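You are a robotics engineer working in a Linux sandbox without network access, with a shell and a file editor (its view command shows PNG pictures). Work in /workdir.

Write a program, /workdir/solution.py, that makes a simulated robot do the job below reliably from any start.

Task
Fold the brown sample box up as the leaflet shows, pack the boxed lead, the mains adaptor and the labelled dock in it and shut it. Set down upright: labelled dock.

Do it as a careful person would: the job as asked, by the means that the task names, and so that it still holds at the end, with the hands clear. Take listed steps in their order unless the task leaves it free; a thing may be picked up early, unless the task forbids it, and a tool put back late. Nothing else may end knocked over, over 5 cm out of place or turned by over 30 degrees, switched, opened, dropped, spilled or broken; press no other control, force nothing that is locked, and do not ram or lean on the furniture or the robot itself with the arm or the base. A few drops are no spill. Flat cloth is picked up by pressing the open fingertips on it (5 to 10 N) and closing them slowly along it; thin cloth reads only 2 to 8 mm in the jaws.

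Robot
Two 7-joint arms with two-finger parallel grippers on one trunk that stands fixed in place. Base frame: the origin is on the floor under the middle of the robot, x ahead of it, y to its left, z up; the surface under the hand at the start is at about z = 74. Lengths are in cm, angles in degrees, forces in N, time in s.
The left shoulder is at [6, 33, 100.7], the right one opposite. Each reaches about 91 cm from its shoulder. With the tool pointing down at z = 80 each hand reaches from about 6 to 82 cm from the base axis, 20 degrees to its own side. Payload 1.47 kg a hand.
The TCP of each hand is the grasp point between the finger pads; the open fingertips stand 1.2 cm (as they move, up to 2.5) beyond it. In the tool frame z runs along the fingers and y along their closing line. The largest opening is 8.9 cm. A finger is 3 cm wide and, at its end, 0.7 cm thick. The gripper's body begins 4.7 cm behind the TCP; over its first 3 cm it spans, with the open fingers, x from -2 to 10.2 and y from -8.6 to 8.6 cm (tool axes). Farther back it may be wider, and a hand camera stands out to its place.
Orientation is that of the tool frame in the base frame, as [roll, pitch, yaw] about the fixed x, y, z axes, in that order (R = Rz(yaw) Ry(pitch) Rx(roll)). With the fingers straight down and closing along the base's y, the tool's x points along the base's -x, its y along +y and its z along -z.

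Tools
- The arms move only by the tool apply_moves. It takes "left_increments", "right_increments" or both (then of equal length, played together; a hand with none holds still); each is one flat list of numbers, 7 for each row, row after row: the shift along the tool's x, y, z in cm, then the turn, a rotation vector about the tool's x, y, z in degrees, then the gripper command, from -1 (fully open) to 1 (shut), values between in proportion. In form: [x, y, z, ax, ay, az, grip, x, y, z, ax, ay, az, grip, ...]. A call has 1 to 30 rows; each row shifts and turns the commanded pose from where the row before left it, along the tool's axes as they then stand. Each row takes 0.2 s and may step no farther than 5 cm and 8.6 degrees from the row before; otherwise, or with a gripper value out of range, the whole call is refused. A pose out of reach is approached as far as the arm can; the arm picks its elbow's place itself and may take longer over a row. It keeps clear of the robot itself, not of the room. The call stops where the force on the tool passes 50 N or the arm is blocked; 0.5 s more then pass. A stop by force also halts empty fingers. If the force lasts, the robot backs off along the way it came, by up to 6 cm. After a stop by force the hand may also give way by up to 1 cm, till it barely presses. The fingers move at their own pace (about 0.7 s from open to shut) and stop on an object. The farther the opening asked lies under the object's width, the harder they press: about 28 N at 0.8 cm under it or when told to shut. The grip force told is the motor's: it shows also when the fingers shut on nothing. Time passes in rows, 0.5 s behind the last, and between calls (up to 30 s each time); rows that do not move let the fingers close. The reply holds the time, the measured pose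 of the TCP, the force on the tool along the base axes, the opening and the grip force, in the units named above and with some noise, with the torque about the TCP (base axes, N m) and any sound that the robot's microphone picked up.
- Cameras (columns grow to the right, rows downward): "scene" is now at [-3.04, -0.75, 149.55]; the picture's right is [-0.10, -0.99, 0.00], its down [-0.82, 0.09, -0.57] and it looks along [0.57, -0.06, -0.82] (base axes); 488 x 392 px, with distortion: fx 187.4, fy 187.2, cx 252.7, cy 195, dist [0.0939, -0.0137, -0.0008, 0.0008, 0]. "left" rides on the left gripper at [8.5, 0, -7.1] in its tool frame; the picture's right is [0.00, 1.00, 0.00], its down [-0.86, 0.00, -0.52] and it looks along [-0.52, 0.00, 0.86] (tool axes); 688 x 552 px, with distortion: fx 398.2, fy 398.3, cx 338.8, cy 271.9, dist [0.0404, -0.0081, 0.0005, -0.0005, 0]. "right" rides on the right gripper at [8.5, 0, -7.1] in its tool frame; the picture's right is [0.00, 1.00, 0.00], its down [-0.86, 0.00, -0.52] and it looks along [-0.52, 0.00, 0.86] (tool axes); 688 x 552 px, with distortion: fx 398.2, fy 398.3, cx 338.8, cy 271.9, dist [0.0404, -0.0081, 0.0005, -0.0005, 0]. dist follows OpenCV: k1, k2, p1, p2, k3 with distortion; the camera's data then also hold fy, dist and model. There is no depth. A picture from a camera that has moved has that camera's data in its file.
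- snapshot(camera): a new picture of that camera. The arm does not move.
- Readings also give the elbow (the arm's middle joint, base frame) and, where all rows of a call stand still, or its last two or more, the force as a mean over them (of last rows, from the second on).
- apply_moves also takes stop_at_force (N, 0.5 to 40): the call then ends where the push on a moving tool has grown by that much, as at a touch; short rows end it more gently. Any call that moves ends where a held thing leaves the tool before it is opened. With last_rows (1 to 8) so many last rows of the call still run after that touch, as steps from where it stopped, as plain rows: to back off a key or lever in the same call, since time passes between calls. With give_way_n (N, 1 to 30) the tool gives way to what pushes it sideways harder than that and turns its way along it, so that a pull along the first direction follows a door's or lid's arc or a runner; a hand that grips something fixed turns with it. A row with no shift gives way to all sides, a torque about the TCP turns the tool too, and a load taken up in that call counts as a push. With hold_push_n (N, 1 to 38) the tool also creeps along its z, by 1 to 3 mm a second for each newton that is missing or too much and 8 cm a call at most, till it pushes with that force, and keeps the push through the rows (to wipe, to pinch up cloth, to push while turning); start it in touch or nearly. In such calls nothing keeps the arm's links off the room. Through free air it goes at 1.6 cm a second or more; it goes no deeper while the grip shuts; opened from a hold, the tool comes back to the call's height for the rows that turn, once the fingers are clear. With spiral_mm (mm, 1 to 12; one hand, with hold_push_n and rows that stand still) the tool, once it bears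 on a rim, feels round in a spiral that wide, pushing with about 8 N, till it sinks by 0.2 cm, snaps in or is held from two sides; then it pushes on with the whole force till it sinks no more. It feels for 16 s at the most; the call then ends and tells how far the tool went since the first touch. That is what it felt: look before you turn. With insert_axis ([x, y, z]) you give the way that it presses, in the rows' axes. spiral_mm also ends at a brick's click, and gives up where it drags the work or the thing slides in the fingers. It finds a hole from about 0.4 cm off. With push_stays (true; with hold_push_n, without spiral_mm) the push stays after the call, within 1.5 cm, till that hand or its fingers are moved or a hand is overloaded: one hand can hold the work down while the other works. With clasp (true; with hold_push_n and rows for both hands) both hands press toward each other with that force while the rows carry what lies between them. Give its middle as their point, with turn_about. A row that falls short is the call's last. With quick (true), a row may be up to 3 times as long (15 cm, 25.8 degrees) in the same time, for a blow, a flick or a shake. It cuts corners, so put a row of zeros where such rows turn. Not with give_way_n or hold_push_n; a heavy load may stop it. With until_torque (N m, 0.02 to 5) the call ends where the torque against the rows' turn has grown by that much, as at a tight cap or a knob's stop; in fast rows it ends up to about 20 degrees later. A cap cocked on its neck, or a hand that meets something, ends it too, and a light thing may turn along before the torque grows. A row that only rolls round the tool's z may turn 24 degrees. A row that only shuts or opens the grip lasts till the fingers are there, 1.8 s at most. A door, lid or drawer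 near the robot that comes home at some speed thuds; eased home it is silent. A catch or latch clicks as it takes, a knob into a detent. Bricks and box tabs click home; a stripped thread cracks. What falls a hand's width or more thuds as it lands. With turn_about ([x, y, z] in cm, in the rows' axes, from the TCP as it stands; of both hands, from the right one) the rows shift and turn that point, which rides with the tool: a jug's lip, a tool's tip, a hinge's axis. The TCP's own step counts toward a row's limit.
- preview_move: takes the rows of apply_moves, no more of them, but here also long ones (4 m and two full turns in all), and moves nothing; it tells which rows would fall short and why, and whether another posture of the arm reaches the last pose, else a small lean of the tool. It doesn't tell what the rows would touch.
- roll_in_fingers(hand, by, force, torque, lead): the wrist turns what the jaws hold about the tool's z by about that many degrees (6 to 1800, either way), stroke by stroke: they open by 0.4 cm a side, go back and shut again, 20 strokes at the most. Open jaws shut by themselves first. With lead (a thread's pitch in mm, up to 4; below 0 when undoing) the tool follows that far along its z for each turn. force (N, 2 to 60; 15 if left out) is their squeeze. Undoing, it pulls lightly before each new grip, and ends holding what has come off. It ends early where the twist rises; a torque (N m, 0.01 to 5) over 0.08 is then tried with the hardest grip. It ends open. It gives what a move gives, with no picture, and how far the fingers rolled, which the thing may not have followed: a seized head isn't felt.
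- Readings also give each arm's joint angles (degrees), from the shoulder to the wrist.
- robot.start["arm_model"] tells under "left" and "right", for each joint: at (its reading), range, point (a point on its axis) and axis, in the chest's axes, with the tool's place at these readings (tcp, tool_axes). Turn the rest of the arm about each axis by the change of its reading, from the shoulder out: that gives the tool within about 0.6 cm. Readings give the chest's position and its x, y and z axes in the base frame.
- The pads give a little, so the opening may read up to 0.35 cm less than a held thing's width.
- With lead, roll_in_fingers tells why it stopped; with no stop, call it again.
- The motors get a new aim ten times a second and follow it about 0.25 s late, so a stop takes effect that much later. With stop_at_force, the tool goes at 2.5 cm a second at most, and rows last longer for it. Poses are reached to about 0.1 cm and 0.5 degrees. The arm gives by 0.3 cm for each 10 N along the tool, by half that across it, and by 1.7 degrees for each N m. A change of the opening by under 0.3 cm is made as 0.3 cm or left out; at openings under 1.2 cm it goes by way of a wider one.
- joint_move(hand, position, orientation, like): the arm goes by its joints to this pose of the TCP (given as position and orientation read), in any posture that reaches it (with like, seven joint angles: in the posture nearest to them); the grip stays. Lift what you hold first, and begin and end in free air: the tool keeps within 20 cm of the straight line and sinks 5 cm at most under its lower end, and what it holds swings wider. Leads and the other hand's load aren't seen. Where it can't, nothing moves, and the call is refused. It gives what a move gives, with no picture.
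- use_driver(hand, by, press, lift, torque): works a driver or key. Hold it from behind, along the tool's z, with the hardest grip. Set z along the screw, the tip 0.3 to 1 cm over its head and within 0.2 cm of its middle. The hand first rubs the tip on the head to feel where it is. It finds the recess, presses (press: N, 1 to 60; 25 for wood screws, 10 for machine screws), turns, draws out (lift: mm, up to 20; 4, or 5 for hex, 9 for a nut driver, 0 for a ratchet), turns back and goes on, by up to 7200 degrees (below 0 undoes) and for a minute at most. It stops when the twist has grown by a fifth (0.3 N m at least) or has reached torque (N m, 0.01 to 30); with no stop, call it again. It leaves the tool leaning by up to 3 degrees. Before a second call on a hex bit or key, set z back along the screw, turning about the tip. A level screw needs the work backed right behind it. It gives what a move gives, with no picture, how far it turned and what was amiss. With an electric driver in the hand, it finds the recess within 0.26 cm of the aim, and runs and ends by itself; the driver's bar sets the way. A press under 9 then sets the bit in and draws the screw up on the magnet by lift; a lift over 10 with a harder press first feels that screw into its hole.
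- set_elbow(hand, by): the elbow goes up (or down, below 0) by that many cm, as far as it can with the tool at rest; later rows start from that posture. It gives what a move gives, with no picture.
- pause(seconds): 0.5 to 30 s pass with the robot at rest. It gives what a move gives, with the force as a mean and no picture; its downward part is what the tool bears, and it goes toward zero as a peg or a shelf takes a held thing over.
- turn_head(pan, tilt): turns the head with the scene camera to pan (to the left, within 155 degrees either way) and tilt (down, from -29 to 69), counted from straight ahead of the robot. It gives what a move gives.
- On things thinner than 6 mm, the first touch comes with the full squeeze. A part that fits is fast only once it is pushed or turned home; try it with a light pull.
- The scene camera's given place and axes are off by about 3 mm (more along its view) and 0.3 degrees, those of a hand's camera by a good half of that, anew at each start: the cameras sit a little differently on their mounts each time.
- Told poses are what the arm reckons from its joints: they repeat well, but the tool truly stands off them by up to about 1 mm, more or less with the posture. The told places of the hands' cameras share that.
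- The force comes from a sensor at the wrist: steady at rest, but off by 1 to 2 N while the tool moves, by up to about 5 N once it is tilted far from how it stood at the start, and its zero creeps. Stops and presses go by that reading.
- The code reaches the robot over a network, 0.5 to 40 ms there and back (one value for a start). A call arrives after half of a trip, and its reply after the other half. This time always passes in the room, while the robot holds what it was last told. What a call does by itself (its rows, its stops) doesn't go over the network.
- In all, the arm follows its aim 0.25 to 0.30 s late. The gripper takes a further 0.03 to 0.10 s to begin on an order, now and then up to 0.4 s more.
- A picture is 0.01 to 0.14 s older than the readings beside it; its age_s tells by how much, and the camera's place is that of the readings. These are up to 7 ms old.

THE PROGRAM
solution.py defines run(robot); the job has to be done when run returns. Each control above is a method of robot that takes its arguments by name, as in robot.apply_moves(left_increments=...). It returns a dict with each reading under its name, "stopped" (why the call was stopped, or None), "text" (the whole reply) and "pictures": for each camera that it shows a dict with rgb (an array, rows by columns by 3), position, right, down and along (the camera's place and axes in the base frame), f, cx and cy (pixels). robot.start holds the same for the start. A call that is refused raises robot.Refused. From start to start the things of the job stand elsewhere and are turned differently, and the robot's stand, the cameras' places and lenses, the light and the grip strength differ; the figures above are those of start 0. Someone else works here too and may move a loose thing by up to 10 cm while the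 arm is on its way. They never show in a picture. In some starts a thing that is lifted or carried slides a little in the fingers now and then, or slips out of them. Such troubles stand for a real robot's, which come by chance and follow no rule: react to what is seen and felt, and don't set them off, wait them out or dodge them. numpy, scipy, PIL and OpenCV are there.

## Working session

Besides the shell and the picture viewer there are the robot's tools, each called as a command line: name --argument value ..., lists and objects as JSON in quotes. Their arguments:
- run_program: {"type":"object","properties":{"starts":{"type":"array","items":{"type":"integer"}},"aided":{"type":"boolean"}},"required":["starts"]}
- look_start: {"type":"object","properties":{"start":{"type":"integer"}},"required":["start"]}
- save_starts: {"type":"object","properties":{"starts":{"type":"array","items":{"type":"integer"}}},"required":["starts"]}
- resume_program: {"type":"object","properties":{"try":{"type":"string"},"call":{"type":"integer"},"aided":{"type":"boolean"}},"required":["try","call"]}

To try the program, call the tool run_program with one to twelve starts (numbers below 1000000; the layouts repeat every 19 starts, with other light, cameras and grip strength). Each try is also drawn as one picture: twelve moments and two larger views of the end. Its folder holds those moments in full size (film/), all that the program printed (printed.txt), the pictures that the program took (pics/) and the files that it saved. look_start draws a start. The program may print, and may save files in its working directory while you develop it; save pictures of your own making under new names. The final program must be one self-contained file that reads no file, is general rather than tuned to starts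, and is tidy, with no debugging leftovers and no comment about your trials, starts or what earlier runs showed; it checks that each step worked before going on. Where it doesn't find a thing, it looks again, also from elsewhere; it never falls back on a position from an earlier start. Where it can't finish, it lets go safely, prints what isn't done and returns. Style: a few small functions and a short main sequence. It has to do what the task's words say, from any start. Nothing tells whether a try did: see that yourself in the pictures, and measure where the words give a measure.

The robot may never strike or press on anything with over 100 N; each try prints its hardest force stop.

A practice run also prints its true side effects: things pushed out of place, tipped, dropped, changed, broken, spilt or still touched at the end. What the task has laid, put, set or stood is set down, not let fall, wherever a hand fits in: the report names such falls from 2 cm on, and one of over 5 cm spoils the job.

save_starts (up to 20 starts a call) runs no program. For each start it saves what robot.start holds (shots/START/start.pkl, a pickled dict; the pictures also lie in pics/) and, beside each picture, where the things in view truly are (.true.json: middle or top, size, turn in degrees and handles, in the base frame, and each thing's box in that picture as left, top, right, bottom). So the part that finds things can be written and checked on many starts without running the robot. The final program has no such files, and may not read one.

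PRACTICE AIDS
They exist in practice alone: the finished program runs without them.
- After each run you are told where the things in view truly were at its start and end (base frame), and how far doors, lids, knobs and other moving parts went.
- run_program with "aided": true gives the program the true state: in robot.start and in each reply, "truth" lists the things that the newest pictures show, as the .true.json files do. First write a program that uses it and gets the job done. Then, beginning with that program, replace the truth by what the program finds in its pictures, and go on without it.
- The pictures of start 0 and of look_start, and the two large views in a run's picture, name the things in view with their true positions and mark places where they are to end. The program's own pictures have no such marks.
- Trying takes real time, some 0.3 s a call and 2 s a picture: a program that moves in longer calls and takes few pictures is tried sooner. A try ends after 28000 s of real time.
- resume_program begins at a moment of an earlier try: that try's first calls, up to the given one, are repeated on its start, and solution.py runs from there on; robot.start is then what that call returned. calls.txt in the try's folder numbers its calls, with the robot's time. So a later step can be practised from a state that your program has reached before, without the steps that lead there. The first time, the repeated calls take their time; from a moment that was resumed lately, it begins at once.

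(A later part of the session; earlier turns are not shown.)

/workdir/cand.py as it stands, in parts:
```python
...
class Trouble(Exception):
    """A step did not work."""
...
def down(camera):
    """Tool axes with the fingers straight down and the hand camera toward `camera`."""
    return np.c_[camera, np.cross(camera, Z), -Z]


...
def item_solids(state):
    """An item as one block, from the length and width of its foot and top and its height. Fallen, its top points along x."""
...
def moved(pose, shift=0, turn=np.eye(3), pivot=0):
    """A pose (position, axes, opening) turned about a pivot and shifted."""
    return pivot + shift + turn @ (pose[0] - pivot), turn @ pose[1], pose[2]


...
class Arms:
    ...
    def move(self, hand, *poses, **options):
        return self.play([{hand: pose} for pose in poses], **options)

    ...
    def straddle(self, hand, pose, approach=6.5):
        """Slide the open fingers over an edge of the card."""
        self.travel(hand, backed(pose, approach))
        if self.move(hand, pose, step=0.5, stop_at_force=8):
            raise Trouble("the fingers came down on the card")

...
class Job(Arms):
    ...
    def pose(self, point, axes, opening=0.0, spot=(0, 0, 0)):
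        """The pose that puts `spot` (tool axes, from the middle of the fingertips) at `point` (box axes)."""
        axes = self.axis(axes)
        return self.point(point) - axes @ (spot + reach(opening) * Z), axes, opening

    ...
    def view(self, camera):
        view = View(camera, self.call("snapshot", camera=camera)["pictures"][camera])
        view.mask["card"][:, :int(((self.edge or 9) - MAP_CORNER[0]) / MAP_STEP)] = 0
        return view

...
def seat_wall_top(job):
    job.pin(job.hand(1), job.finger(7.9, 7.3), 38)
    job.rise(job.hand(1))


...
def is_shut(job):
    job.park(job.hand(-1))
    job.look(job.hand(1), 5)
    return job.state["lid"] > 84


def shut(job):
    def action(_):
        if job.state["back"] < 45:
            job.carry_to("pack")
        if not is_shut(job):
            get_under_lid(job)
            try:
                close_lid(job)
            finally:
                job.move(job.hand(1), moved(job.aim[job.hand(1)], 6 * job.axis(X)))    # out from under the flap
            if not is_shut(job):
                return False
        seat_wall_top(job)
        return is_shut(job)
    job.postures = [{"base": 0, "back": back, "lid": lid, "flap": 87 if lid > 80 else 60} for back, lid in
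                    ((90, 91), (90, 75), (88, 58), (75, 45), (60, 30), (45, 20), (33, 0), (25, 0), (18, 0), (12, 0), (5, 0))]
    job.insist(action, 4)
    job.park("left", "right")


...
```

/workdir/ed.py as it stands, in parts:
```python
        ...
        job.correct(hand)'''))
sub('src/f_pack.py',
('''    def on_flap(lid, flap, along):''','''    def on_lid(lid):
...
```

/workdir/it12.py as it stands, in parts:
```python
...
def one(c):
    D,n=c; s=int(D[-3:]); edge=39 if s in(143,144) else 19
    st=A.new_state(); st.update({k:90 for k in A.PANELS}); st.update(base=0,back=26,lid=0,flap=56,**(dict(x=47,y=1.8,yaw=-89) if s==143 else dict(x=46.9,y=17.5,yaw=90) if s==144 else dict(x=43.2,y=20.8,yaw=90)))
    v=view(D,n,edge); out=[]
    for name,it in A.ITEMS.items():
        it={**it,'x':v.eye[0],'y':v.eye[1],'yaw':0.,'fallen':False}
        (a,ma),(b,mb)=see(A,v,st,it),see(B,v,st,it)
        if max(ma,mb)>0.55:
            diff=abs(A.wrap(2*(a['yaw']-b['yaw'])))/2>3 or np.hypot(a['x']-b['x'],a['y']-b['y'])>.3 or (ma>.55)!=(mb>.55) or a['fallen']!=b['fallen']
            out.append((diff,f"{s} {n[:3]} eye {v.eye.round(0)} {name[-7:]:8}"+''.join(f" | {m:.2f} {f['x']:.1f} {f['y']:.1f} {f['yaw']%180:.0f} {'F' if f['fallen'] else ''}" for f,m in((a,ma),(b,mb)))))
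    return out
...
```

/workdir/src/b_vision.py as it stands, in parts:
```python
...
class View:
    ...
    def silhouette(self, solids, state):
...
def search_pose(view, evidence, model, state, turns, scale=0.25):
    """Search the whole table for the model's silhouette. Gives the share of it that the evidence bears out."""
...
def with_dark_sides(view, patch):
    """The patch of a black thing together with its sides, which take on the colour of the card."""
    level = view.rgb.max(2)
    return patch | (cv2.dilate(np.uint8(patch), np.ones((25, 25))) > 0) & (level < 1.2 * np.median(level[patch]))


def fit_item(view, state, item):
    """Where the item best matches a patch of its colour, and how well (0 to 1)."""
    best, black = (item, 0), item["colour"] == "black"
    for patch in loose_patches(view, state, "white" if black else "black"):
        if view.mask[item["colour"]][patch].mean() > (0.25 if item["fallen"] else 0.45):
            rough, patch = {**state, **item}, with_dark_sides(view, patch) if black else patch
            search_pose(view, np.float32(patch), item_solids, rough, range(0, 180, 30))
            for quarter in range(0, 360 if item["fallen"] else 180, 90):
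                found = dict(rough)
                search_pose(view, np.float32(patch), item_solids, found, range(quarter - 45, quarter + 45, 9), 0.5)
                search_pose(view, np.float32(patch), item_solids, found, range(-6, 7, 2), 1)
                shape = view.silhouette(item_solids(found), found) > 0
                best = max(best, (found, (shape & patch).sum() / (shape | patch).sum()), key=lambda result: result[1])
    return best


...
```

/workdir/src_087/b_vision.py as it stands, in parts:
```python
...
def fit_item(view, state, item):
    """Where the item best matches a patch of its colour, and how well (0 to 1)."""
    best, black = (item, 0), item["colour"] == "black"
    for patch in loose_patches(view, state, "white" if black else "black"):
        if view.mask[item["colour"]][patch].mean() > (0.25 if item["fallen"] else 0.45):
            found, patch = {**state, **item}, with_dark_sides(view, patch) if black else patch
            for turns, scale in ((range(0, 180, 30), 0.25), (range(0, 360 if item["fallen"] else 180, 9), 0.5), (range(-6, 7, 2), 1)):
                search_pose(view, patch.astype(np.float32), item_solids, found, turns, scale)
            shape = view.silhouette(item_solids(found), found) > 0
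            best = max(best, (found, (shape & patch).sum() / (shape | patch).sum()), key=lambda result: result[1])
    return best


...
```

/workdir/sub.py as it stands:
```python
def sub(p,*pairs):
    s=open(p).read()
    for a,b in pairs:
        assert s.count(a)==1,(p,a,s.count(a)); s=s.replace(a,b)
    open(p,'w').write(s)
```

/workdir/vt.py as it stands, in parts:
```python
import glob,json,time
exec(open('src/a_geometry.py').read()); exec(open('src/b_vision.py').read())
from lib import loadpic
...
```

```bash
cd /workdir && cat src/d_job.py
```

```text
# ---------------------------------------------------------------- the robot at the box

class Job(Arms):
    """The arms together with what is known of the box and the table."""

    def __init__(self, robot):
        super().__init__(robot)
        self.state, self.shapes, self.postures = new_state(), [], []
        self.edge = self.tray = self.tray_end = None

    @property
    def far(self):
        """The sign of v on the side of the box away from the robot."""
        return -np.sign(self.state["yaw"])

    def hand(self, end):
        """The hand at the front (1) or back (-1) end of the box."""
        return "left" if end * self.state["yaw"] > 0 else "right"

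    def end(self, hand):
        return 1 if hand == self.hand(1) else -1

    def point(self, point):
        origin, box = placed(self.state)
        return origin + box @ point

    def axis(self, direction):
        return placed(self.state)[1] @ direction

    def pose(self, point, axes, opening=0.0, spot=(0, 0, 0)):
        """The pose that puts `spot` (tool axes, from the middle of the fingertips) at `point` (box axes)."""
        axes = self.axis(axes)
        return self.point(point) - axes @ (spot + reach(opening) * Z), axes, opening

    def finger(self, u, z, lean=0, opening=0.0, forward=0.0):
        """On the centre line, the jaws closing along u, the wrist leaning toward the front."""
        return self.pose((u, 0, z), rot(Y, lean) @ down(self.far * Y), opening, (0, self.far * forward, 0))

    def view(self, camera):
        view = View(camera, self.call("snapshot", camera=camera)["pictures"][camera])
        view.mask["card"][:, :int(((self.edge or 9) - MAP_CORNER[0]) / MAP_STEP)] = 0
        return view

    def above(self, hand, u, camera=None):
        camera = self.end(hand) * X if camera is None else camera
        self.travel(hand, within_reach(hand, self.pose((u, 0, 24), down(camera))))
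        return self.view(hand)

    def fits(self, *views, free=()):
        """Fit the box to the views, trying the shapes that it may have now; a bad fit changes nothing."""
        state = dict(self.state)
        good = fit_box(views, state, [self.postures, self.shapes], free)
        self.state.update(state if good else {})
        return good

    def check(self, *views, free=()):
        if not self.fits(*views, free=free):
            raise Trouble("the box is not where it was")

    def confirm(self):
        """Make sure from the head's camera that nothing has moved the box."""
        state = dict(self.state)
        if not fit_box([self.view("scene")], state, []) or np.linalg.norm(placed(state)[0] - placed(self.state)[0]) > 1.3:
            raise Trouble("the box is not where it was")

    def look(self, hand, u, camera=None):
        """Measure the box from a hand above it and from the head."""
        self.check(self.above(hand, u, camera), self.view("scene"))

    def survey(self):
        """With the hands out of the way, search the whole table for the box and the tray."""
        self.park("left", "right")
        for pan, tilt in ((8, 55), (25, 50), (-10, 60)):
            self.call("turn_head", pan=pan, tilt=tilt)
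            view = self.view("scene")
            self.state = search_box(view, self.state, self.postures, range(0, 360, 5) if self.edge is None else range(-40, 41, 5))
            marks = table_marks(view)
            if marks and self.fits(view):
                self.edge, self.tray, self.tray_end = marks
                return
        raise Trouble("the box or the tray is not to be seen")

    def insist(self, action, tries=3):
        """Repeat an action till it tells that its result shows; after trouble, find the box anew."""
        for attempt in range(tries):
            try:
                if action(attempt):
                    return
                trouble = Trouble("it does not stay as it should")
            except Trouble as error:
                trouble = error
                self.survey()
                self.play([{hand: opened(self.aim[hand], OPEN) for hand in PARK}], settle=3)
            print("Not yet:", trouble)
        raise trouble

    def station(self, name):
        """Where the middle of the base is to lie, so that the hands reach and the card stays off the tray."""
        lid_to_tray = self.state["yaw"] > 0
        near = max(48, self.edge + 21.5)
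        y = max(25, self.tray_end + 40) if lid_to_tray else max(21, self.tray_end + 26)
        lid_x, pack_x = max(43.5 if lid_to_tray else 47, self.edge + 19.5), max(43, self.edge + 7)
        lid_y, pack_y = (y + 3.5, max(64 - pack_x, self.tray_end + 34)) if lid_to_tray else (self.tray_end + 18,) * 2
        return np.array({"near": (near, y), "work": (min(near, 53, self.edge + 24), y), "lid": (lid_x, lid_y), "pack": (pack_x, pack_y),
                         "aside": (pack_x, self.tray[1] + (66 if lid_to_tray else 42))}[name])

    def astray(self, station, slack=1):
        """The shift and the turn that would bring the box to a station; None if it is there."""
        shift = np.r_[self.station(station) - (self.state["x"], self.state["y"]), 0]
        turn = 90 * np.sign(self.state["yaw"]) - self.state["yaw"]
        return (shift, turn) if max(abs(shift[0]) / 1.4, abs(shift[1]) / 2, abs(turn) / 4) > slack else None

    def drag(self, hands, shift, turn, **options):
        middle = self.point((0, 0, 0))
        frames = [{hand: moved(self.aim[hand], share * shift, rot(Z, share * turn), middle) for hand in hands}
                  for share in np.linspace(0, 1, 7)[1:]]
        self.play(frames, step=0.7, turn=2, settle=1, **options)
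        self.state.update(x=middle[0] + shift[0], y=middle[1] + shift[1], yaw=self.state["yaw"] + turn)

    def touch(self, end):
        """Press on one end of the card, as far out as the hand reaches and the table bears it."""
        def overreach(u):
            place = self.point((u, 0, 0))[:2]
            return max(self.edge + 4 - place[0], 0) + max(np.linalg.norm(place - SHOULDER[self.hand(end)][:2]) - 64, 0)
        places = (-34, -29, -24, -19) if end < 0 else (19, 12, 5, -2) if self.state["front"] < 5 else (-2,)
        self.pin(self.hand(end), self.finger(min(places, key=overreach), 0.8, 15 * end), 12)

    def slide_to(self, station, slack=1):
        """Draw the card over the table, a fingertip on each of its ends."""
        for _ in range(4):
            if not (way := self.astray(station, slack)):
                return
            self.touch(1)
            self.touch(-1)
            self.confirm()
            self.drag(PARK, *way, hold_push_n=12)
            self.survey()
        raise Trouble("the card does not slide to its place")

    def tipped(self, pose, angle):
        """A pose turned about the crease of the back wall, as the base rises."""
        return moved(pose, turn=rot(self.axis(Y), -angle), pivot=self.point((-8.65, 0, HALF)))

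    def take_front_wall(self):
        """Pinch the double front wall with the left hand and set the base flat."""
        self.park("right")
        self.look("left", 5 * self.end("left"))
        grip, tilt = self.finger(8.3, 2.5, opening=3.5), self.state["base"]
        self.straddle("left", self.tipped(grip, tilt))
        self.grip("left", 0.3)
        if not 0.5 < self.reading["left_opening"] < 1.6:
            raise Trouble("the front wall is not in the fingers")
        self.move("left", *[self.tipped(opened(grip, 0.3), angle) for angle in np.linspace(tilt, 0, 5)], step=1.5)
        self.state["base"] = 0

    def carry_to(self, station, flat=False):
        """Move the standing box by its front wall."""
        for _ in range(3):
            if not self.astray(station) and not (flat and self.state["base"] > 2):
                return
            self.take_front_wall()
            if way := self.astray(station):
                self.drag(["left"], *way)
            self.grip("left", 3)
            self.survey()
        raise Trouble("the box does not come to its place")

    def pin(self, hand, pose, force):
        """Press with one hand, the other making room first."""
        other = self.hand(-self.end(hand))
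        if self.end(other) * self.axis(X) @ (self.aim[other][0] - pose[0]) < 18:
            self.park(other)
        self.press(hand, pose, force)

    def hold(self, hand, u, force, v=0):
        """Pin the card to the table, leaning away from the other hand."""
        end = self.end(hand)
        self.pin(hand, self.pose((u, v, 0.7), rot(Y, 30 * end) @ down(end * X), spot=(1.6, 0, 0)), force)


class Panel:
    """A panel that lies on the table, worked by the back of the shut fingers."""

    def __init__(self, job, hand, crease, outward, length):
        self.job, self.hand, self.crease, self.outward, self.length = job, hand, np.array([*crease, 0]), outward, length
        self.axes = down(job.end(hand) * X if outward[1] else job.far * Y)
        self.back = -0.6 * np.sign(self.axes[:, 1] @ outward) * Y

    def at(self, r, z):
        return self.job.pose(self.crease + r * self.outward + z * Z, self.axes, spot=self.back)

    def arc(self, angle):
        """The pose that holds the panel at this angle: by its edge while it is low, later by its face."""
        if angle < 90:
            r, z = self.length * cs(angle)
            return self.at(r + HALF + 0.3, max(0.5, z - 2.4))
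        return self.at(*((0, HALF) + min(5, self.length - 0.6) * cs(angle) + HALF * cs(angle - 90)))

    def corner(self, side):
        position, axes, _ = self.job.aim[self.hand]
        return position + axes @ (self.back + 1.6 * side * X + reach(0) * Z)

    def prise(self, push=10):
        """Push on the edge, rock the finger so that a corner gets under it, and lift till the crease gives."""
        job, hand = self.job, self.hand
        outward, along = job.axis(self.outward), job.axis(self.axes[:, 0])
        swivel = np.cross(along, outward)
        corner = job.point(self.crease + (self.length + 0.9) * self.outward) - 1.6 * along
        start = moved(self.at(self.length + 0.9, 0.5), turn=rot(swivel, 5), pivot=corner)
        job.travel(hand, moved(start, 7 * Z))
        if job.move(hand, start, step=0.5, stop_at_force=8):
            raise Trouble("something is in the fingers' way")
        job.move(hand, start, settle=1)
        zero = job.force(hand)
        on_table = {"hold_push_n": float(np.clip(4 + zero[2], 1, 8))}
        job.move(hand, moved(start, -0.4 * Z), step=0.15, settle=1)
        job.move(hand, job.aim[hand], settle=3, **on_table)
        for stroke in range(8):
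            felt = job.force(hand) - zero
            lack = push - (felt @ outward - 0.4 * felt[2])
            if lack < 1.5:
                break
            job.move(hand, moved(job.aim[hand], -(min(0.6, 0.06 * lack) if stroke else 0.9) * outward), step=0.1, settle=1, **on_table)
        job.move(hand, moved(job.aim[hand], 0.1 * Z, rot(np.cross(Z, along), 10), self.corner(1)), turn=2.5)
        job.move(hand, moved(job.aim[hand], 0.1 * Z + 0.25 * outward, rot(swivel, -10), self.corner(-1)), turn=2.5)
        first = np.degrees(0.6 / self.length)
        shifts = [self.length * (cs(angle) - cs(first)) @ np.array([outward, Z]) for angle in np.linspace(first, 53, 16)[1:]]
        job.move(hand, *[moved(job.aim[hand], shift) for shift in shifts], step=0.6)
        job.move(hand, moved(job.aim[hand], 4 * outward), step=1, settle=1)
        job.correct(hand)

    def sweep(self, top):
        """Get behind the lifted edge and push the panel up to `top`."""
        job, hand = self.job, self.hand
        job.travel(hand, self.at(self.length + 1, 1.2))
        job.move(hand, *map(self.arc, np.arange(25, top, 5)), self.arc(top), step=1, settle=2)

    def fold(self, top):
        """Bend the panel past where it is to rest, let the crease take, and draw the finger off."""
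        self.sweep(top)
        self.job.call("pause", seconds=5)
        self.job.move(self.hand, *map(self.arc, np.linspace(top, 90, 4)), self.at(2, 6), self.at(2, 11), step=2)
```

```bash
cd /workdir && cat src/c_arms.py; grep -n "def seat_wall_top" -A16 src/e_steps.py; cat dev.py
```

```text
# ---------------------------------------------------------------- arms

OPEN = 8.89
CLEAR = TABLE + 18              # height of the TCP at which a hand may travel
SHOULDER = {"left": (6, 33, 100.7), "right": (6, -33, 100.7)}
PARK = {"left": ((40, 58, 102), (-36, 0, 0, 90, 0, 85, -36)), "right": ((54, -31, 102), (2, 3, 0, 105, 0, 70, 2))}


def reach(opening):
    """How far the fingertips stand beyond the TCP."""
    return np.sqrt(5.5 ** 2 - (3.5465 - (OPEN - opening) / 2) ** 2) - 2.99


def moved(pose, shift=0, turn=np.eye(3), pivot=0):
    """A pose (position, axes, opening) turned about a pivot and shifted."""
    return pivot + shift + turn @ (pose[0] - pivot), turn @ pose[1], pose[2]


def opened(pose, opening):
    return pose[0], pose[1], opening


def backed(pose, distance):
    return moved(pose, -distance * pose[1][:, 2])


def within_reach(hand, pose):
    """The pose, drawn toward the shoulder as far as the arm's length demands."""
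    x, y, z = pose[0] - 25 * pose[1][:, 2] - SHOULDER[hand]
    return moved(pose, np.array([x, y, 0]) * min(np.sqrt((70.5 ** 2 - z ** 2) / (x ** 2 + y ** 2)) - 1, 0))


def between(start, end, share):
    turn = Rotation.from_matrix(start[1].T @ end[1]).as_rotvec()
    axes = start[1] @ Rotation.from_rotvec(share * turn).as_matrix()
    return start[0] + share * (end[0] - start[0]), axes, start[2] + share * (end[2] - start[2])


def increment(start, end):
    turn = Rotation.from_matrix(start[1].T @ end[1]).as_rotvec(degrees=True)
    return np.r_[start[1].T @ (end[0] - start[0]), turn, np.clip(1 - 2 * end[2] / OPEN, -1, 1)]


class Arms:
    """Moves the hands through poses in the base frame."""

    def __init__(self, robot):
        self.robot, self.reading, self.clicked = robot, dict(robot.start), False
        self.aim = {hand: (*self.measured(hand), OPEN) for hand in PARK}

    def call(self, control, **arguments):
        try:
            reply = getattr(self.robot, control)(**arguments)
        except self.robot.Refused as refusal:
            raise Trouble(f"{control} was refused: {refusal}") from None
        self.reading = {**{k: v for k, v in self.reading.items() if "mean" not in k}, **reply}
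        self.clicked |= bool(re.search("heard:.*click", reply["text"]))
        return reply

    def measured(self, hand):
        axes = Rotation.from_euler("xyz", self.reading[hand + "_orientation"], degrees=True).as_matrix()
        return np.array(self.reading[hand + "_position"], float), axes

    def force(self, hand):
        return np.array(self.reading.get(hand + "_mean force", self.reading[hand + "_force"]), float)

    def holds(self, hand):
        return self.reading[hand + "_finger_force"] > 5 and self.reading[hand + "_opening"] > 0.15

    def sync(self, *hands):
        for hand in hands:
            self.aim[hand] = (*self.measured(hand), self.aim[hand][2])

    def correct(self, hand):
        """In free air, take over the measured place or axes where they are clearly off the aim."""
        aim, (position, axes) = self.aim[hand], self.measured(hand)
        shift, turn = np.linalg.norm(increment(aim, (position, axes, 0))[:6].reshape(2, 3), axis=1)
        self.aim[hand] = position if shift > 0.15 else aim[0], axes if turn > 0.45 else aim[1], aim[2]

    def rows(self, frames, step, turn):
        rows, last = [], self.aim
        for frame in frames:
            sizes = [abs(increment(last[hand], pose)) for hand, pose in frame.items()]
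            count = int(max(max(np.linalg.norm(s[:3]) / step, np.linalg.norm(s[3:6]) / turn) for s in sizes) - 1e-6) + 1
            rows += [{hand: between(last[hand], pose, (i + 1) / count) for hand, pose in frame.items()} for i in range(count)]
            last = frame
        return rows

    def play(self, frames, step=3.0, turn=8.0, settle=0, carrying=False, **options):
        """Go through frames ({hand: pose}). True where the touch asked for in the options ended the move."""
        rows = self.rows(frames + frames[-1:] * settle, step, turn)
        while rows:
            hands, poses = list(rows[0]), [self.aim] + rows[:30]
            increments = {hand + "_increments": np.ravel([increment(a[hand], b[hand]) for a, b in zip(poses, poses[1:])]).tolist()
                          for hand in hands}
            reply = self.call("apply_moves", **increments, **options)
            stopped, short = reply["stopped"] or "", re.search(".*out of reach.*", reply["text"])
            row = re.search(r"row (\d+)", stopped)
            done = min(int(row[1]) if row else 30, len(rows), 30)
            self.aim.update(rows[done - 1])
            rows = rows[done:]
            if stopped or short or "hold_push_n" in options:
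                self.sync(*hands)
            if "as much as was asked" in stopped:
                return True
            if short or stopped and (carrying or "left the tool" not in stopped):
                raise Trouble(stopped or short[0])
            if stopped:
                rows = self.rows(rows or [poses[-1]], step, turn)
        return False

    def move(self, hand, *poses, **options):
        return self.play([{hand: pose} for pose in poses], **options)

    def grip(self, hand, opening):
        self.move(hand, opened(self.aim[hand], opening), settle=3)

    def rise(self, hand, height=CLEAR):
        pose, lift = self.aim[hand], height - self.aim[hand][0][2]
        if lift > 2:
            self.move(hand, moved(pose, lift / 2 * Z), within_reach(hand, moved(pose, lift * Z)), settle=1)
            self.correct(hand)

    def travel(self, hand, goal):
        """Up, across and down; a wide turn goes by way of the camera pointing ahead."""
        self.rise(hand)
        start = self.aim[hand]
        over = within_reach(hand, moved(goal, max(start[0][2] - goal[0][2], CLEAR - goal[0][2], 0) * Z))
        via = [((start[0] + over[0]) / 2, down(X), goal[2])] if start[1][:, 0] @ goal[1][:, 0] < -0.3 else []
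        self.move(hand, *via, over, goal, step=4, settle=1)
        self.correct(hand)

    def swing(self, hand, pose, posture):
        """Go by the joints, in the posture nearest to the given one."""
        angles = Rotation.from_matrix(pose[1]).as_euler("xyz", degrees=True)
        self.call("joint_move", hand=hand, position=pose[0].tolist(), orientation=angles.tolist(), like=list(map(float, posture)))
        self.aim[hand] = (*pose[:2], self.aim[hand][2])
        self.correct(hand)

    def straddle(self, hand, pose, approach=6.5):
        """Slide the open fingers over an edge of the card."""
        self.travel(hand, backed(pose, approach))
        if self.move(hand, pose, step=0.5, stop_at_force=8):
            raise Trouble("the fingers came down on the card")

    def press(self, hand, pose, force):
        """Set the fingertips down on what lies just under `pose` and leave them pushing straight down."""
        self.travel(hand, moved(pose, 7 * Z))
        self.move(hand, pose, step=0.5, stop_at_force=10)
        if self.measured(hand)[0][2] > pose[0][2] + 1.5:
            raise Trouble("something is in the fingers' way")
        self.move(hand, self.aim[hand], settle=7 + 8 * (force > 30), hold_push_n=force, push_stays=True, insert_axis=(-self.aim[hand][1][2]).tolist())

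    def park(self, *hands):
        for hand in hands:
            if self.holds(hand):
                self.grip(hand, min(self.reading[hand + "_opening"] + 2, OPEN))
            self.rise(hand)
        for hand in hands:
            position, posture = PARK[hand]
            if np.linalg.norm(self.aim[hand][0] - position) > 2:
                self.rise(hand, position[2] - 4)
                self.swing(hand, (np.array(position, float), down(X)), posture)
130:def seat_wall_top(job):
131-    job.pin(job.hand(1), job.finger(7.9, 7.3), 38)
132-    job.rise(job.hand(1))
133-
134-
135-def fold_front(job):
136-    hand = job.hand(1)
137-    panel = Panel(job, hand, (8.65, 0), X, 12.95)
138-
139-    def prepare():
140-        job.slide_to("work", 3)
141-        job.hold(job.hand(-1), -4, 24)
142-        job.look(hand, 14)
143-
144-    def raise_wall(_):
145-        prepare()
146-        if job.state["front"] < 5:


# ================================================================ development wrapper (not in the final file)
import os, pickle, sys, time, traceback
np.set_printoptions(precision=1, suppress=True, linewidth=200)
LOG = open("log.txt", "w", buffering=1)
TRUE = {"side": "%s side", "wing": "%s lid wing", "front": "front wall", "top": "wall top", "inner": "inner wall",
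        "back": "back wall", "lid": "lid", "flap": "lid flap"}
def true_name(k):
    lr = lambda s: "right" if s > 0 else "left"
    if isinstance(k, str): return TRUE.get(k)
    if k[0] == "ear": return f"{lr(k[2])} {'front' if k[1] > 0 else 'back'} ear"
    return TRUE[k[0]] % lr(k[1])
def short(k): return k[:2] if isinstance(k, str) else k[0][0] + "".join("+" if x > 0 else "-" for x in k[1:])
def log(*a): print(*a, file=LOG)
def where():
    f, n = sys._getframe(), []
    while f: n.append(f.f_code.co_name); f = f.f_back
    skip = ("play", "move", "insist", "action", "run", "<module>", "<lambda>", "call", "where", "control", "dev_insist", "_run", "dev_fits", "<listcomp>", "dev_main")
    n = n[:n.index("run")] if "run" in n else n
    return "<".join([x for x in n if x not in skip][:3])
class Proxy:
    def __init__(s, robot, n):
        s.robot, s.start, s.Refused, s.n, s.T, s.t = robot, robot.start, robot.Refused, n, {}, 0
        s.note(robot.start)
    def note(s, r):
        t = r.get("truth", []); t = t if isinstance(t, list) else t["things"]
        for x in t: s.T[x["name"].replace("brown sample box ", "")] = x
        s.t = r.get("t", s.t)
    def changes(s):
        out, seen = [], s.__dict__.setdefault("seen", {})
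        for k in PANELS:
            t = s.T.get(true_name(k), {}).get("now")
            if t is not None and abs(t - seen.get(k, 0)) >= 1: seen[k] = t; out.append(f"{short(k)}={t:.0f}")
        for k, t in s.T.items():
            if "now" not in t and "centre" in t:
                p = np.array([*t["centre"], t.get("yaw", 0), t.get("tilt", 0)])
                if k not in seen: seen[k] = p
                if max(abs(p - seen[k]) / (0.4, 0.4, 0.4, 3, 3)) > 1: seen[k] = p; out.append(f"{k.split()[-1]}{p}")
        return "{" + " ".join(out) + "}" if out else ""
    def __getattr__(s, name):
        def control(**k):
            try: r = getattr(s.robot, name)(**k)
            except s.Refused as e:
                log("REFUSED", name, where(), e); raise
            s.n += 1; s.note(r)
            w = where(); hands = [h for h in PARK if h + "_increments" in k or k.get("hand") == h]
            txt = " ".join(f"{h[0]}{np.array(r[h + '_position'])} F{np.array(r.get(h + '_mean force', r[h + '_force']))} w{r[h + '_opening']:.1f}/{r[h + '_finger_force']:.0f}"
                           + (f" q{np.round(r[h + '_joint angles']).astype(int)} e{np.array(r[h + '_elbow'])}" if name != "apply_moves" or w.startswith("travel") else "") for h in hands)
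            odd = [l for l in r.get("text", "").split("\n") if l and not l.startswith(("t:", "left_", "right_", "chest", "head", "stopped", "STOPPED", "stops so far", "truth", "taken")) and "joints allow" not in l]
            log(f"{s.n} {s.t:.0f}s {name[:5]} {k.get('camera', '')} {where()} {txt}", s.changes(), "STOP " + r["stopped"] if r.get("stopped") else "", "!! " + " | ".join(odd)[:300] if odd else "")
            return r
        return control
def compare(job, state):
    T = job.robot.T; b = T.get("brown sample box")
    out = f"({state['x']:.1f},{state['y']:.1f},{state['yaw']:.1f})"
    if b: out += f" err({state['x'] - b['centre'][0]:.1f},{state['y'] - b['centre'][1]:.1f},{wrap(state['yaw'] - b['yaw'] + 90):.1f}) tilt {state['base']:.0f}/{b['tilt']}"
    for k in PANELS:
        if k == "base": continue
        t = T.get(true_name(k), {}).get("now")
        if abs(state[k]) > 0.5 or t and abs(t) > 1.5: out += f" {short(k)}={state[k]:.0f}" + (f"/{t:.0f}" if t is not None else "")
    return out
_fit_box, _refine, _insist, _fit_item, _run = fit_box, refine, Job.insist, fit_item, run
JOB, FITTED = [], []
def refine(*a):
    FITTED.append(_refine(*a)); return FITTED[-1]
def fit_box(views, state, doubts, free=()):
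    before, t0 = dict(state), time.time()
    good = _fit_box(views, state, doubts, free)
    job = JOB[0]
    pickle.dump(dict(before=before, after=state, doubts=doubts, free=free, views=[v.n for v in views], truth=job.robot.T), open(f"fit_{job.robot.n:03d}.pkl", "wb"))
    log("   FIT" if good else "   BADFIT", f"{FITTED[-1]:.0f}cm {time.time() - t0:.1f}s", compare(job, state))
    if free: log("   mounts", np.round(100 * np.array([state[k] for k in dict(free)])).astype(int))
    return good
def fit_item(view, box, state):
    pickle.dump(dict(box=box, item=state, view=view.n, truth=JOB[0].robot.T), open(f"item_{JOB[0].robot.n:03d}.pkl", "wb"))
    state, score = _fit_item(view, box, state)
    name = [k for k in ITEMS if ITEMS[k]["colour"] == state["colour"]][0]; t = JOB[0].robot.T.get(name)
    log("   ITEM", name, f"score {score:.2f} ({state['x']:.1f},{state['y']:.1f},{state['yaw']:.0f})", t and (t["centre"], t["yaw"], t["tilt"]))
    return state, score
_view = Job.view
def dev_view(job, camera):
    v = _view(job, camera); v.n = (job.robot.n, camera); return v
Job.view = dev_view
def checkpoint(job, tag):
    data = {k: v for k, v in vars(job).items() if k not in ("robot", "reading")}
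    pickle.dump(data, open(f"cp_{job.robot.n:03d}.pkl", "wb")); log(f"== CP {job.robot.n} {tag}")
def dev_insist(job, action, *a):
    checkpoint(job, where()); return _insist(job, action, *a)
Job.insist = dev_insist
_print = print
def print(*a, **k):
    _print(*a, **k)
    if "file" not in k: _print("## ", *a, file=LOG)
    if a and a[0] == "Not yet:":
        FAILS.append(1)
        if len(FAILS) >= MAXFAIL: raise RuntimeError("too many")
FAILS, MAXFAIL = [], 7
def run(robot):
    log(os.getcwd(), sys.argv, [k for k in robot.start if "left" not in k and "right" not in k])
    job = Job(Proxy(robot, RESUME_CALL)); JOB.append(job)
    if RESUME: vars(job).update(pickle.loads(RESUME))
    try:
        for step in PLAN():
            checkpoint(job, "STEP " + step.__name__); step(job)
        print("DONE")
    except Trouble as trouble:
        print("TROUBLE", trouble); log(traceback.format_exc()[-900:])
    except Exception:
        print(traceback.format_exc()[-300:]); log(traceback.format_exc()[-1500:])
    checkpoint(job, "END")
    for c in ("scene",): job.view(c)
    print(f"t={job.robot.t:.0f} calls={job.robot.n}", compare(job, job.state))
```

```bash
cd /workdir && cp src_087/b_vision.py src/b_vision.py && python3 - <<'E'
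from sub import sub
sub('src/b_vision.py',
('''    best, black = (item, 0), item["colour"] == "black"
''','''    best, black = (item, 0), item["colour"] == "black"
    sectors = [range(0, 360 if item["fallen"] else 180, 9)]
    if black and not item["fallen"]:        # shadows join the dock's patch, so that it may seem to stand crosswise
        sectors = [range(-45, 45, 9), range(45, 135, 9)]
'''),
('''            found, patch = {**state, **item}, with_dark_sides(view, patch) if black else patch
            for turns, scale in ((range(0, 180, 30), 0.25), (range(0, 360 if item["fallen"] else 180, 9), 0.5), (range(-6, 7, 2), 1)):
                search_pose(view, patch.astype(np.float32), item_solids, found, turns, scale)
            shape = view.silhouette(item_solids(found), found) > 0
            best = max(best, (found, (shape & patch).sum() / (shape | patch).sum()), key=lambda result: result[1])
''','''            patch = with_dark_sides(view, patch) if black else patch
            for sector in sectors:
                found = {**state, **item}
                for turns, scale in ((range(0, 180, 30), 0.25), (sector, 0.5), (range(-6, 7, 2), 1)):
                    search_pose(view, patch.astype(np.float32), item_solids, found, turns, scale)
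                shape = view.silhouette(item_solids(found), found) > 0
                best = max(best, (found, (shape & patch).sum() / (shape | patch).sum()), key=lambda result: result[1])
'''))
sub('src/f_pack.py',
('''def shut(job):
''','''def push_from_edge(job):
    """Where the shut box stands out over the table's edge, slide it in with the open fingers."""
    hand, lack = job.hand(1), job.edge + 13.5 - job.state["x"]
    if lack > 2:
        beside = job.pose((0, -14.5 * job.far, 2.5), down(job.far * Y), 7)
        job.straddle(hand, beside)
        if job.move(hand, moved(beside, (lack + 1.6) * X), moved(beside, lack * X), step=0.4, stop_at_force=10):
            raise Trouble("the box does not slide")
        job.state["x"] += lack


def shut(job):
'''),
('''        seat_wall_top(job)
        return is_shut(job)
''','''        seat_wall_top(job)
        push_from_edge(job)
        return is_shut(job)
'''))
E
cat src/*.py > cand.py; sed -i 's/for name,it in A.ITEMS.items():/for name,it in list(A.ITEMS.items())[2:]:/' it12.py; time python3 it12.py; grep "^143" it12.txt; sort -t'|' -k3 it12.txt | head -12; python3 mk.py 0:
```

```text
181 137 3
143 561 eye [ 43.  14. 100.] ed dock  | 0.54 42.8 6.4 0  | 0.72 42.9 4.9 92 
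143 601 eye [ 43.  14. 100.] ed dock  | 0.55 42.5 6.3 0  | 0.71 43.0 4.9 90 
143 634 eye [ 57. -24. 111.] ed dock  | 0.67 43.5 4.2 2  | 0.76 43.0 4.0 20 F
143 504 eye [ 62. -29. 111.] ed dock  | 0.77 55.0 -21.6 106  | 0.77 55.0 -21.6 106 
143 506 eye [ 65. -37. 100.] ed dock  | 0.80 54.9 -21.8 103  | 0.80 54.9 -21.8 103 
143 516 eye [ 51.  10. 101.] ed dock  | 0.90 55.0 -21.8 108  | 0.90 55.0 -21.8 108 
143 521 eye [ 62. -29. 111.] ed dock  | 0.77 55.0 -21.8 103  | 0.77 55.0 -21.8 103 
143 523 eye [ 65. -29. 100.] ed dock  | 0.88 55.1 -21.9 101  | 0.88 55.1 -21.9 101 
143 538 eye [ 62. -29. 111.] ed dock  | 0.76 55.0 -21.7 99  | 0.76 55.0 -21.7 99 
143 540 eye [ 53. -13. 100.] ed dock  | 0.93 55.1 -21.8 104  | 0.93 55.1 -21.8 104 
143 550 eye [ 43.  14. 101.] ed dock  | 0.73 42.9 5.2 90  | 0.73 42.9 5.2 90 
143 559 eye [ 52.  -2. 111.] ed dock  | 0.87 43.0 5.3 90  | 0.87 43.0 5.3 90 
143 561 eye [ 43.  14. 100.] ed dock  | 0.54 42.8 6.4 0  | 0.72 42.9 4.9 92 
143 570 eye [ 72. -23. 111.] ed dock  | 0.66 37.1 -13.3 178 F | 0.66 37.1 -13.3 178 F
143 577 eye [ 56. -23. 111.] ed dock  | 0.80 43.1 5.0 12 F | 0.80 43.1 5.0 12 F
143 579 eye [ 52.   8. 101.] ed dock  | 0.91 42.9 5.1 88  | 0.91 42.9 5.1 88 
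143 590 eye [ 43.  14. 101.] ed dock  | 0.73 42.3 5.0 104  | 0.73 42.3 5.0 104 
143 599 eye [ 52.  -2. 111.] ed dock  | 0.87 42.8 5.2 86  | 0.87 42.8 5.2 86 
143 601 eye [ 43.  14. 100.] ed dock  | 0.55 42.5 6.3 0  | 0.71 43.0 4.9 90 
143 616 eye [ 52.  -2. 111.] ed dock  | 0.85 42.8 5.3 90  | 0.85 42.8 5.3 90 
143 618 eye [ 43.  14. 100.] ed dock  | 0.73 42.3 4.9 108  | 0.73 42.3 4.9 108 
143 627 eye [ 73. -24. 112.] ed dock  | 0.59 37.7 -11.5 16 F | 0.59 37.7 -11.5 16 F
143 634 eye [ 57. -24. 111.] ed dock  | 0.67 43.5 4.2 2  | 0.76 43.0 4.0 20 F
143 636 eye [ 52.   7. 101.] ed dock  | 0.94 42.9 5.1 88  | 0.94 42.9 5.1 88 
143 646 eye [ 43.  14. 101.] ed dock  | 0.74 43.0 5.1 92  | 0.74 43.0 5.1 92 
143 648 eye [ 47. -12. 107.] ed dock  | 0.84 43.0 5.1 90  | 0.84 43.0 5.1 90 
143 627 eye [ 73. -24. 112.] ed dock  | 0.59 37.7 -11.5 16 F | 0.59 37.7 -11.5 16 F
143 570 eye [ 72. -23. 111.] ed dock  | 0.66 37.1 -13.3 178 F | 0.66 37.1 -13.3 178 F
143 601 eye [ 43.  14. 100.] ed dock  | 0.55 42.5 6.3 0  | 0.71 43.0 4.9 90 
143 561 eye [ 43.  14. 100.] ed dock  | 0.54 42.8 6.4 0  | 0.72 42.9 4.9 92 
143 618 eye [ 43.  14. 100.] ed dock  | 0.73 42.3 4.9 108  | 0.73 42.3 4.9 108 
143 590 eye [ 43.  14. 101.] ed dock  | 0.73 42.3 5.0 104  | 0.73 42.3 5.0 104 
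143 550 eye [ 43.  14. 101.] ed dock  | 0.73 42.9 5.2 90  | 0.73 42.9 5.2 90 
149 479 eye [ 39.  26. 101.] ed dock  | 0.74 38.9 16.8 85  | 0.74 38.9 16.8 85 
146 527 eye [ 39.  27. 101.] ed dock  | 0.74 39.2 17.9 92  | 0.74 39.2 17.9 92 
146 477 eye [ 59. -30. 100.] ed dock  | 0.74 40.3 -31.6 39  | 0.74 40.3 -31.7 40 
143 646 eye [ 43.  14. 101.] ed dock  | 0.74 43.0 5.1 92  | 0.74 43.0 5.1 92 
159 487 eye [ 39.  26. 101.] ed dock  | 0.75 39.5 17.0 86  | 0.75 39.5 17.0 86 
real	2m7.235s
user	4m2.612s
sys	0m5.139s
```

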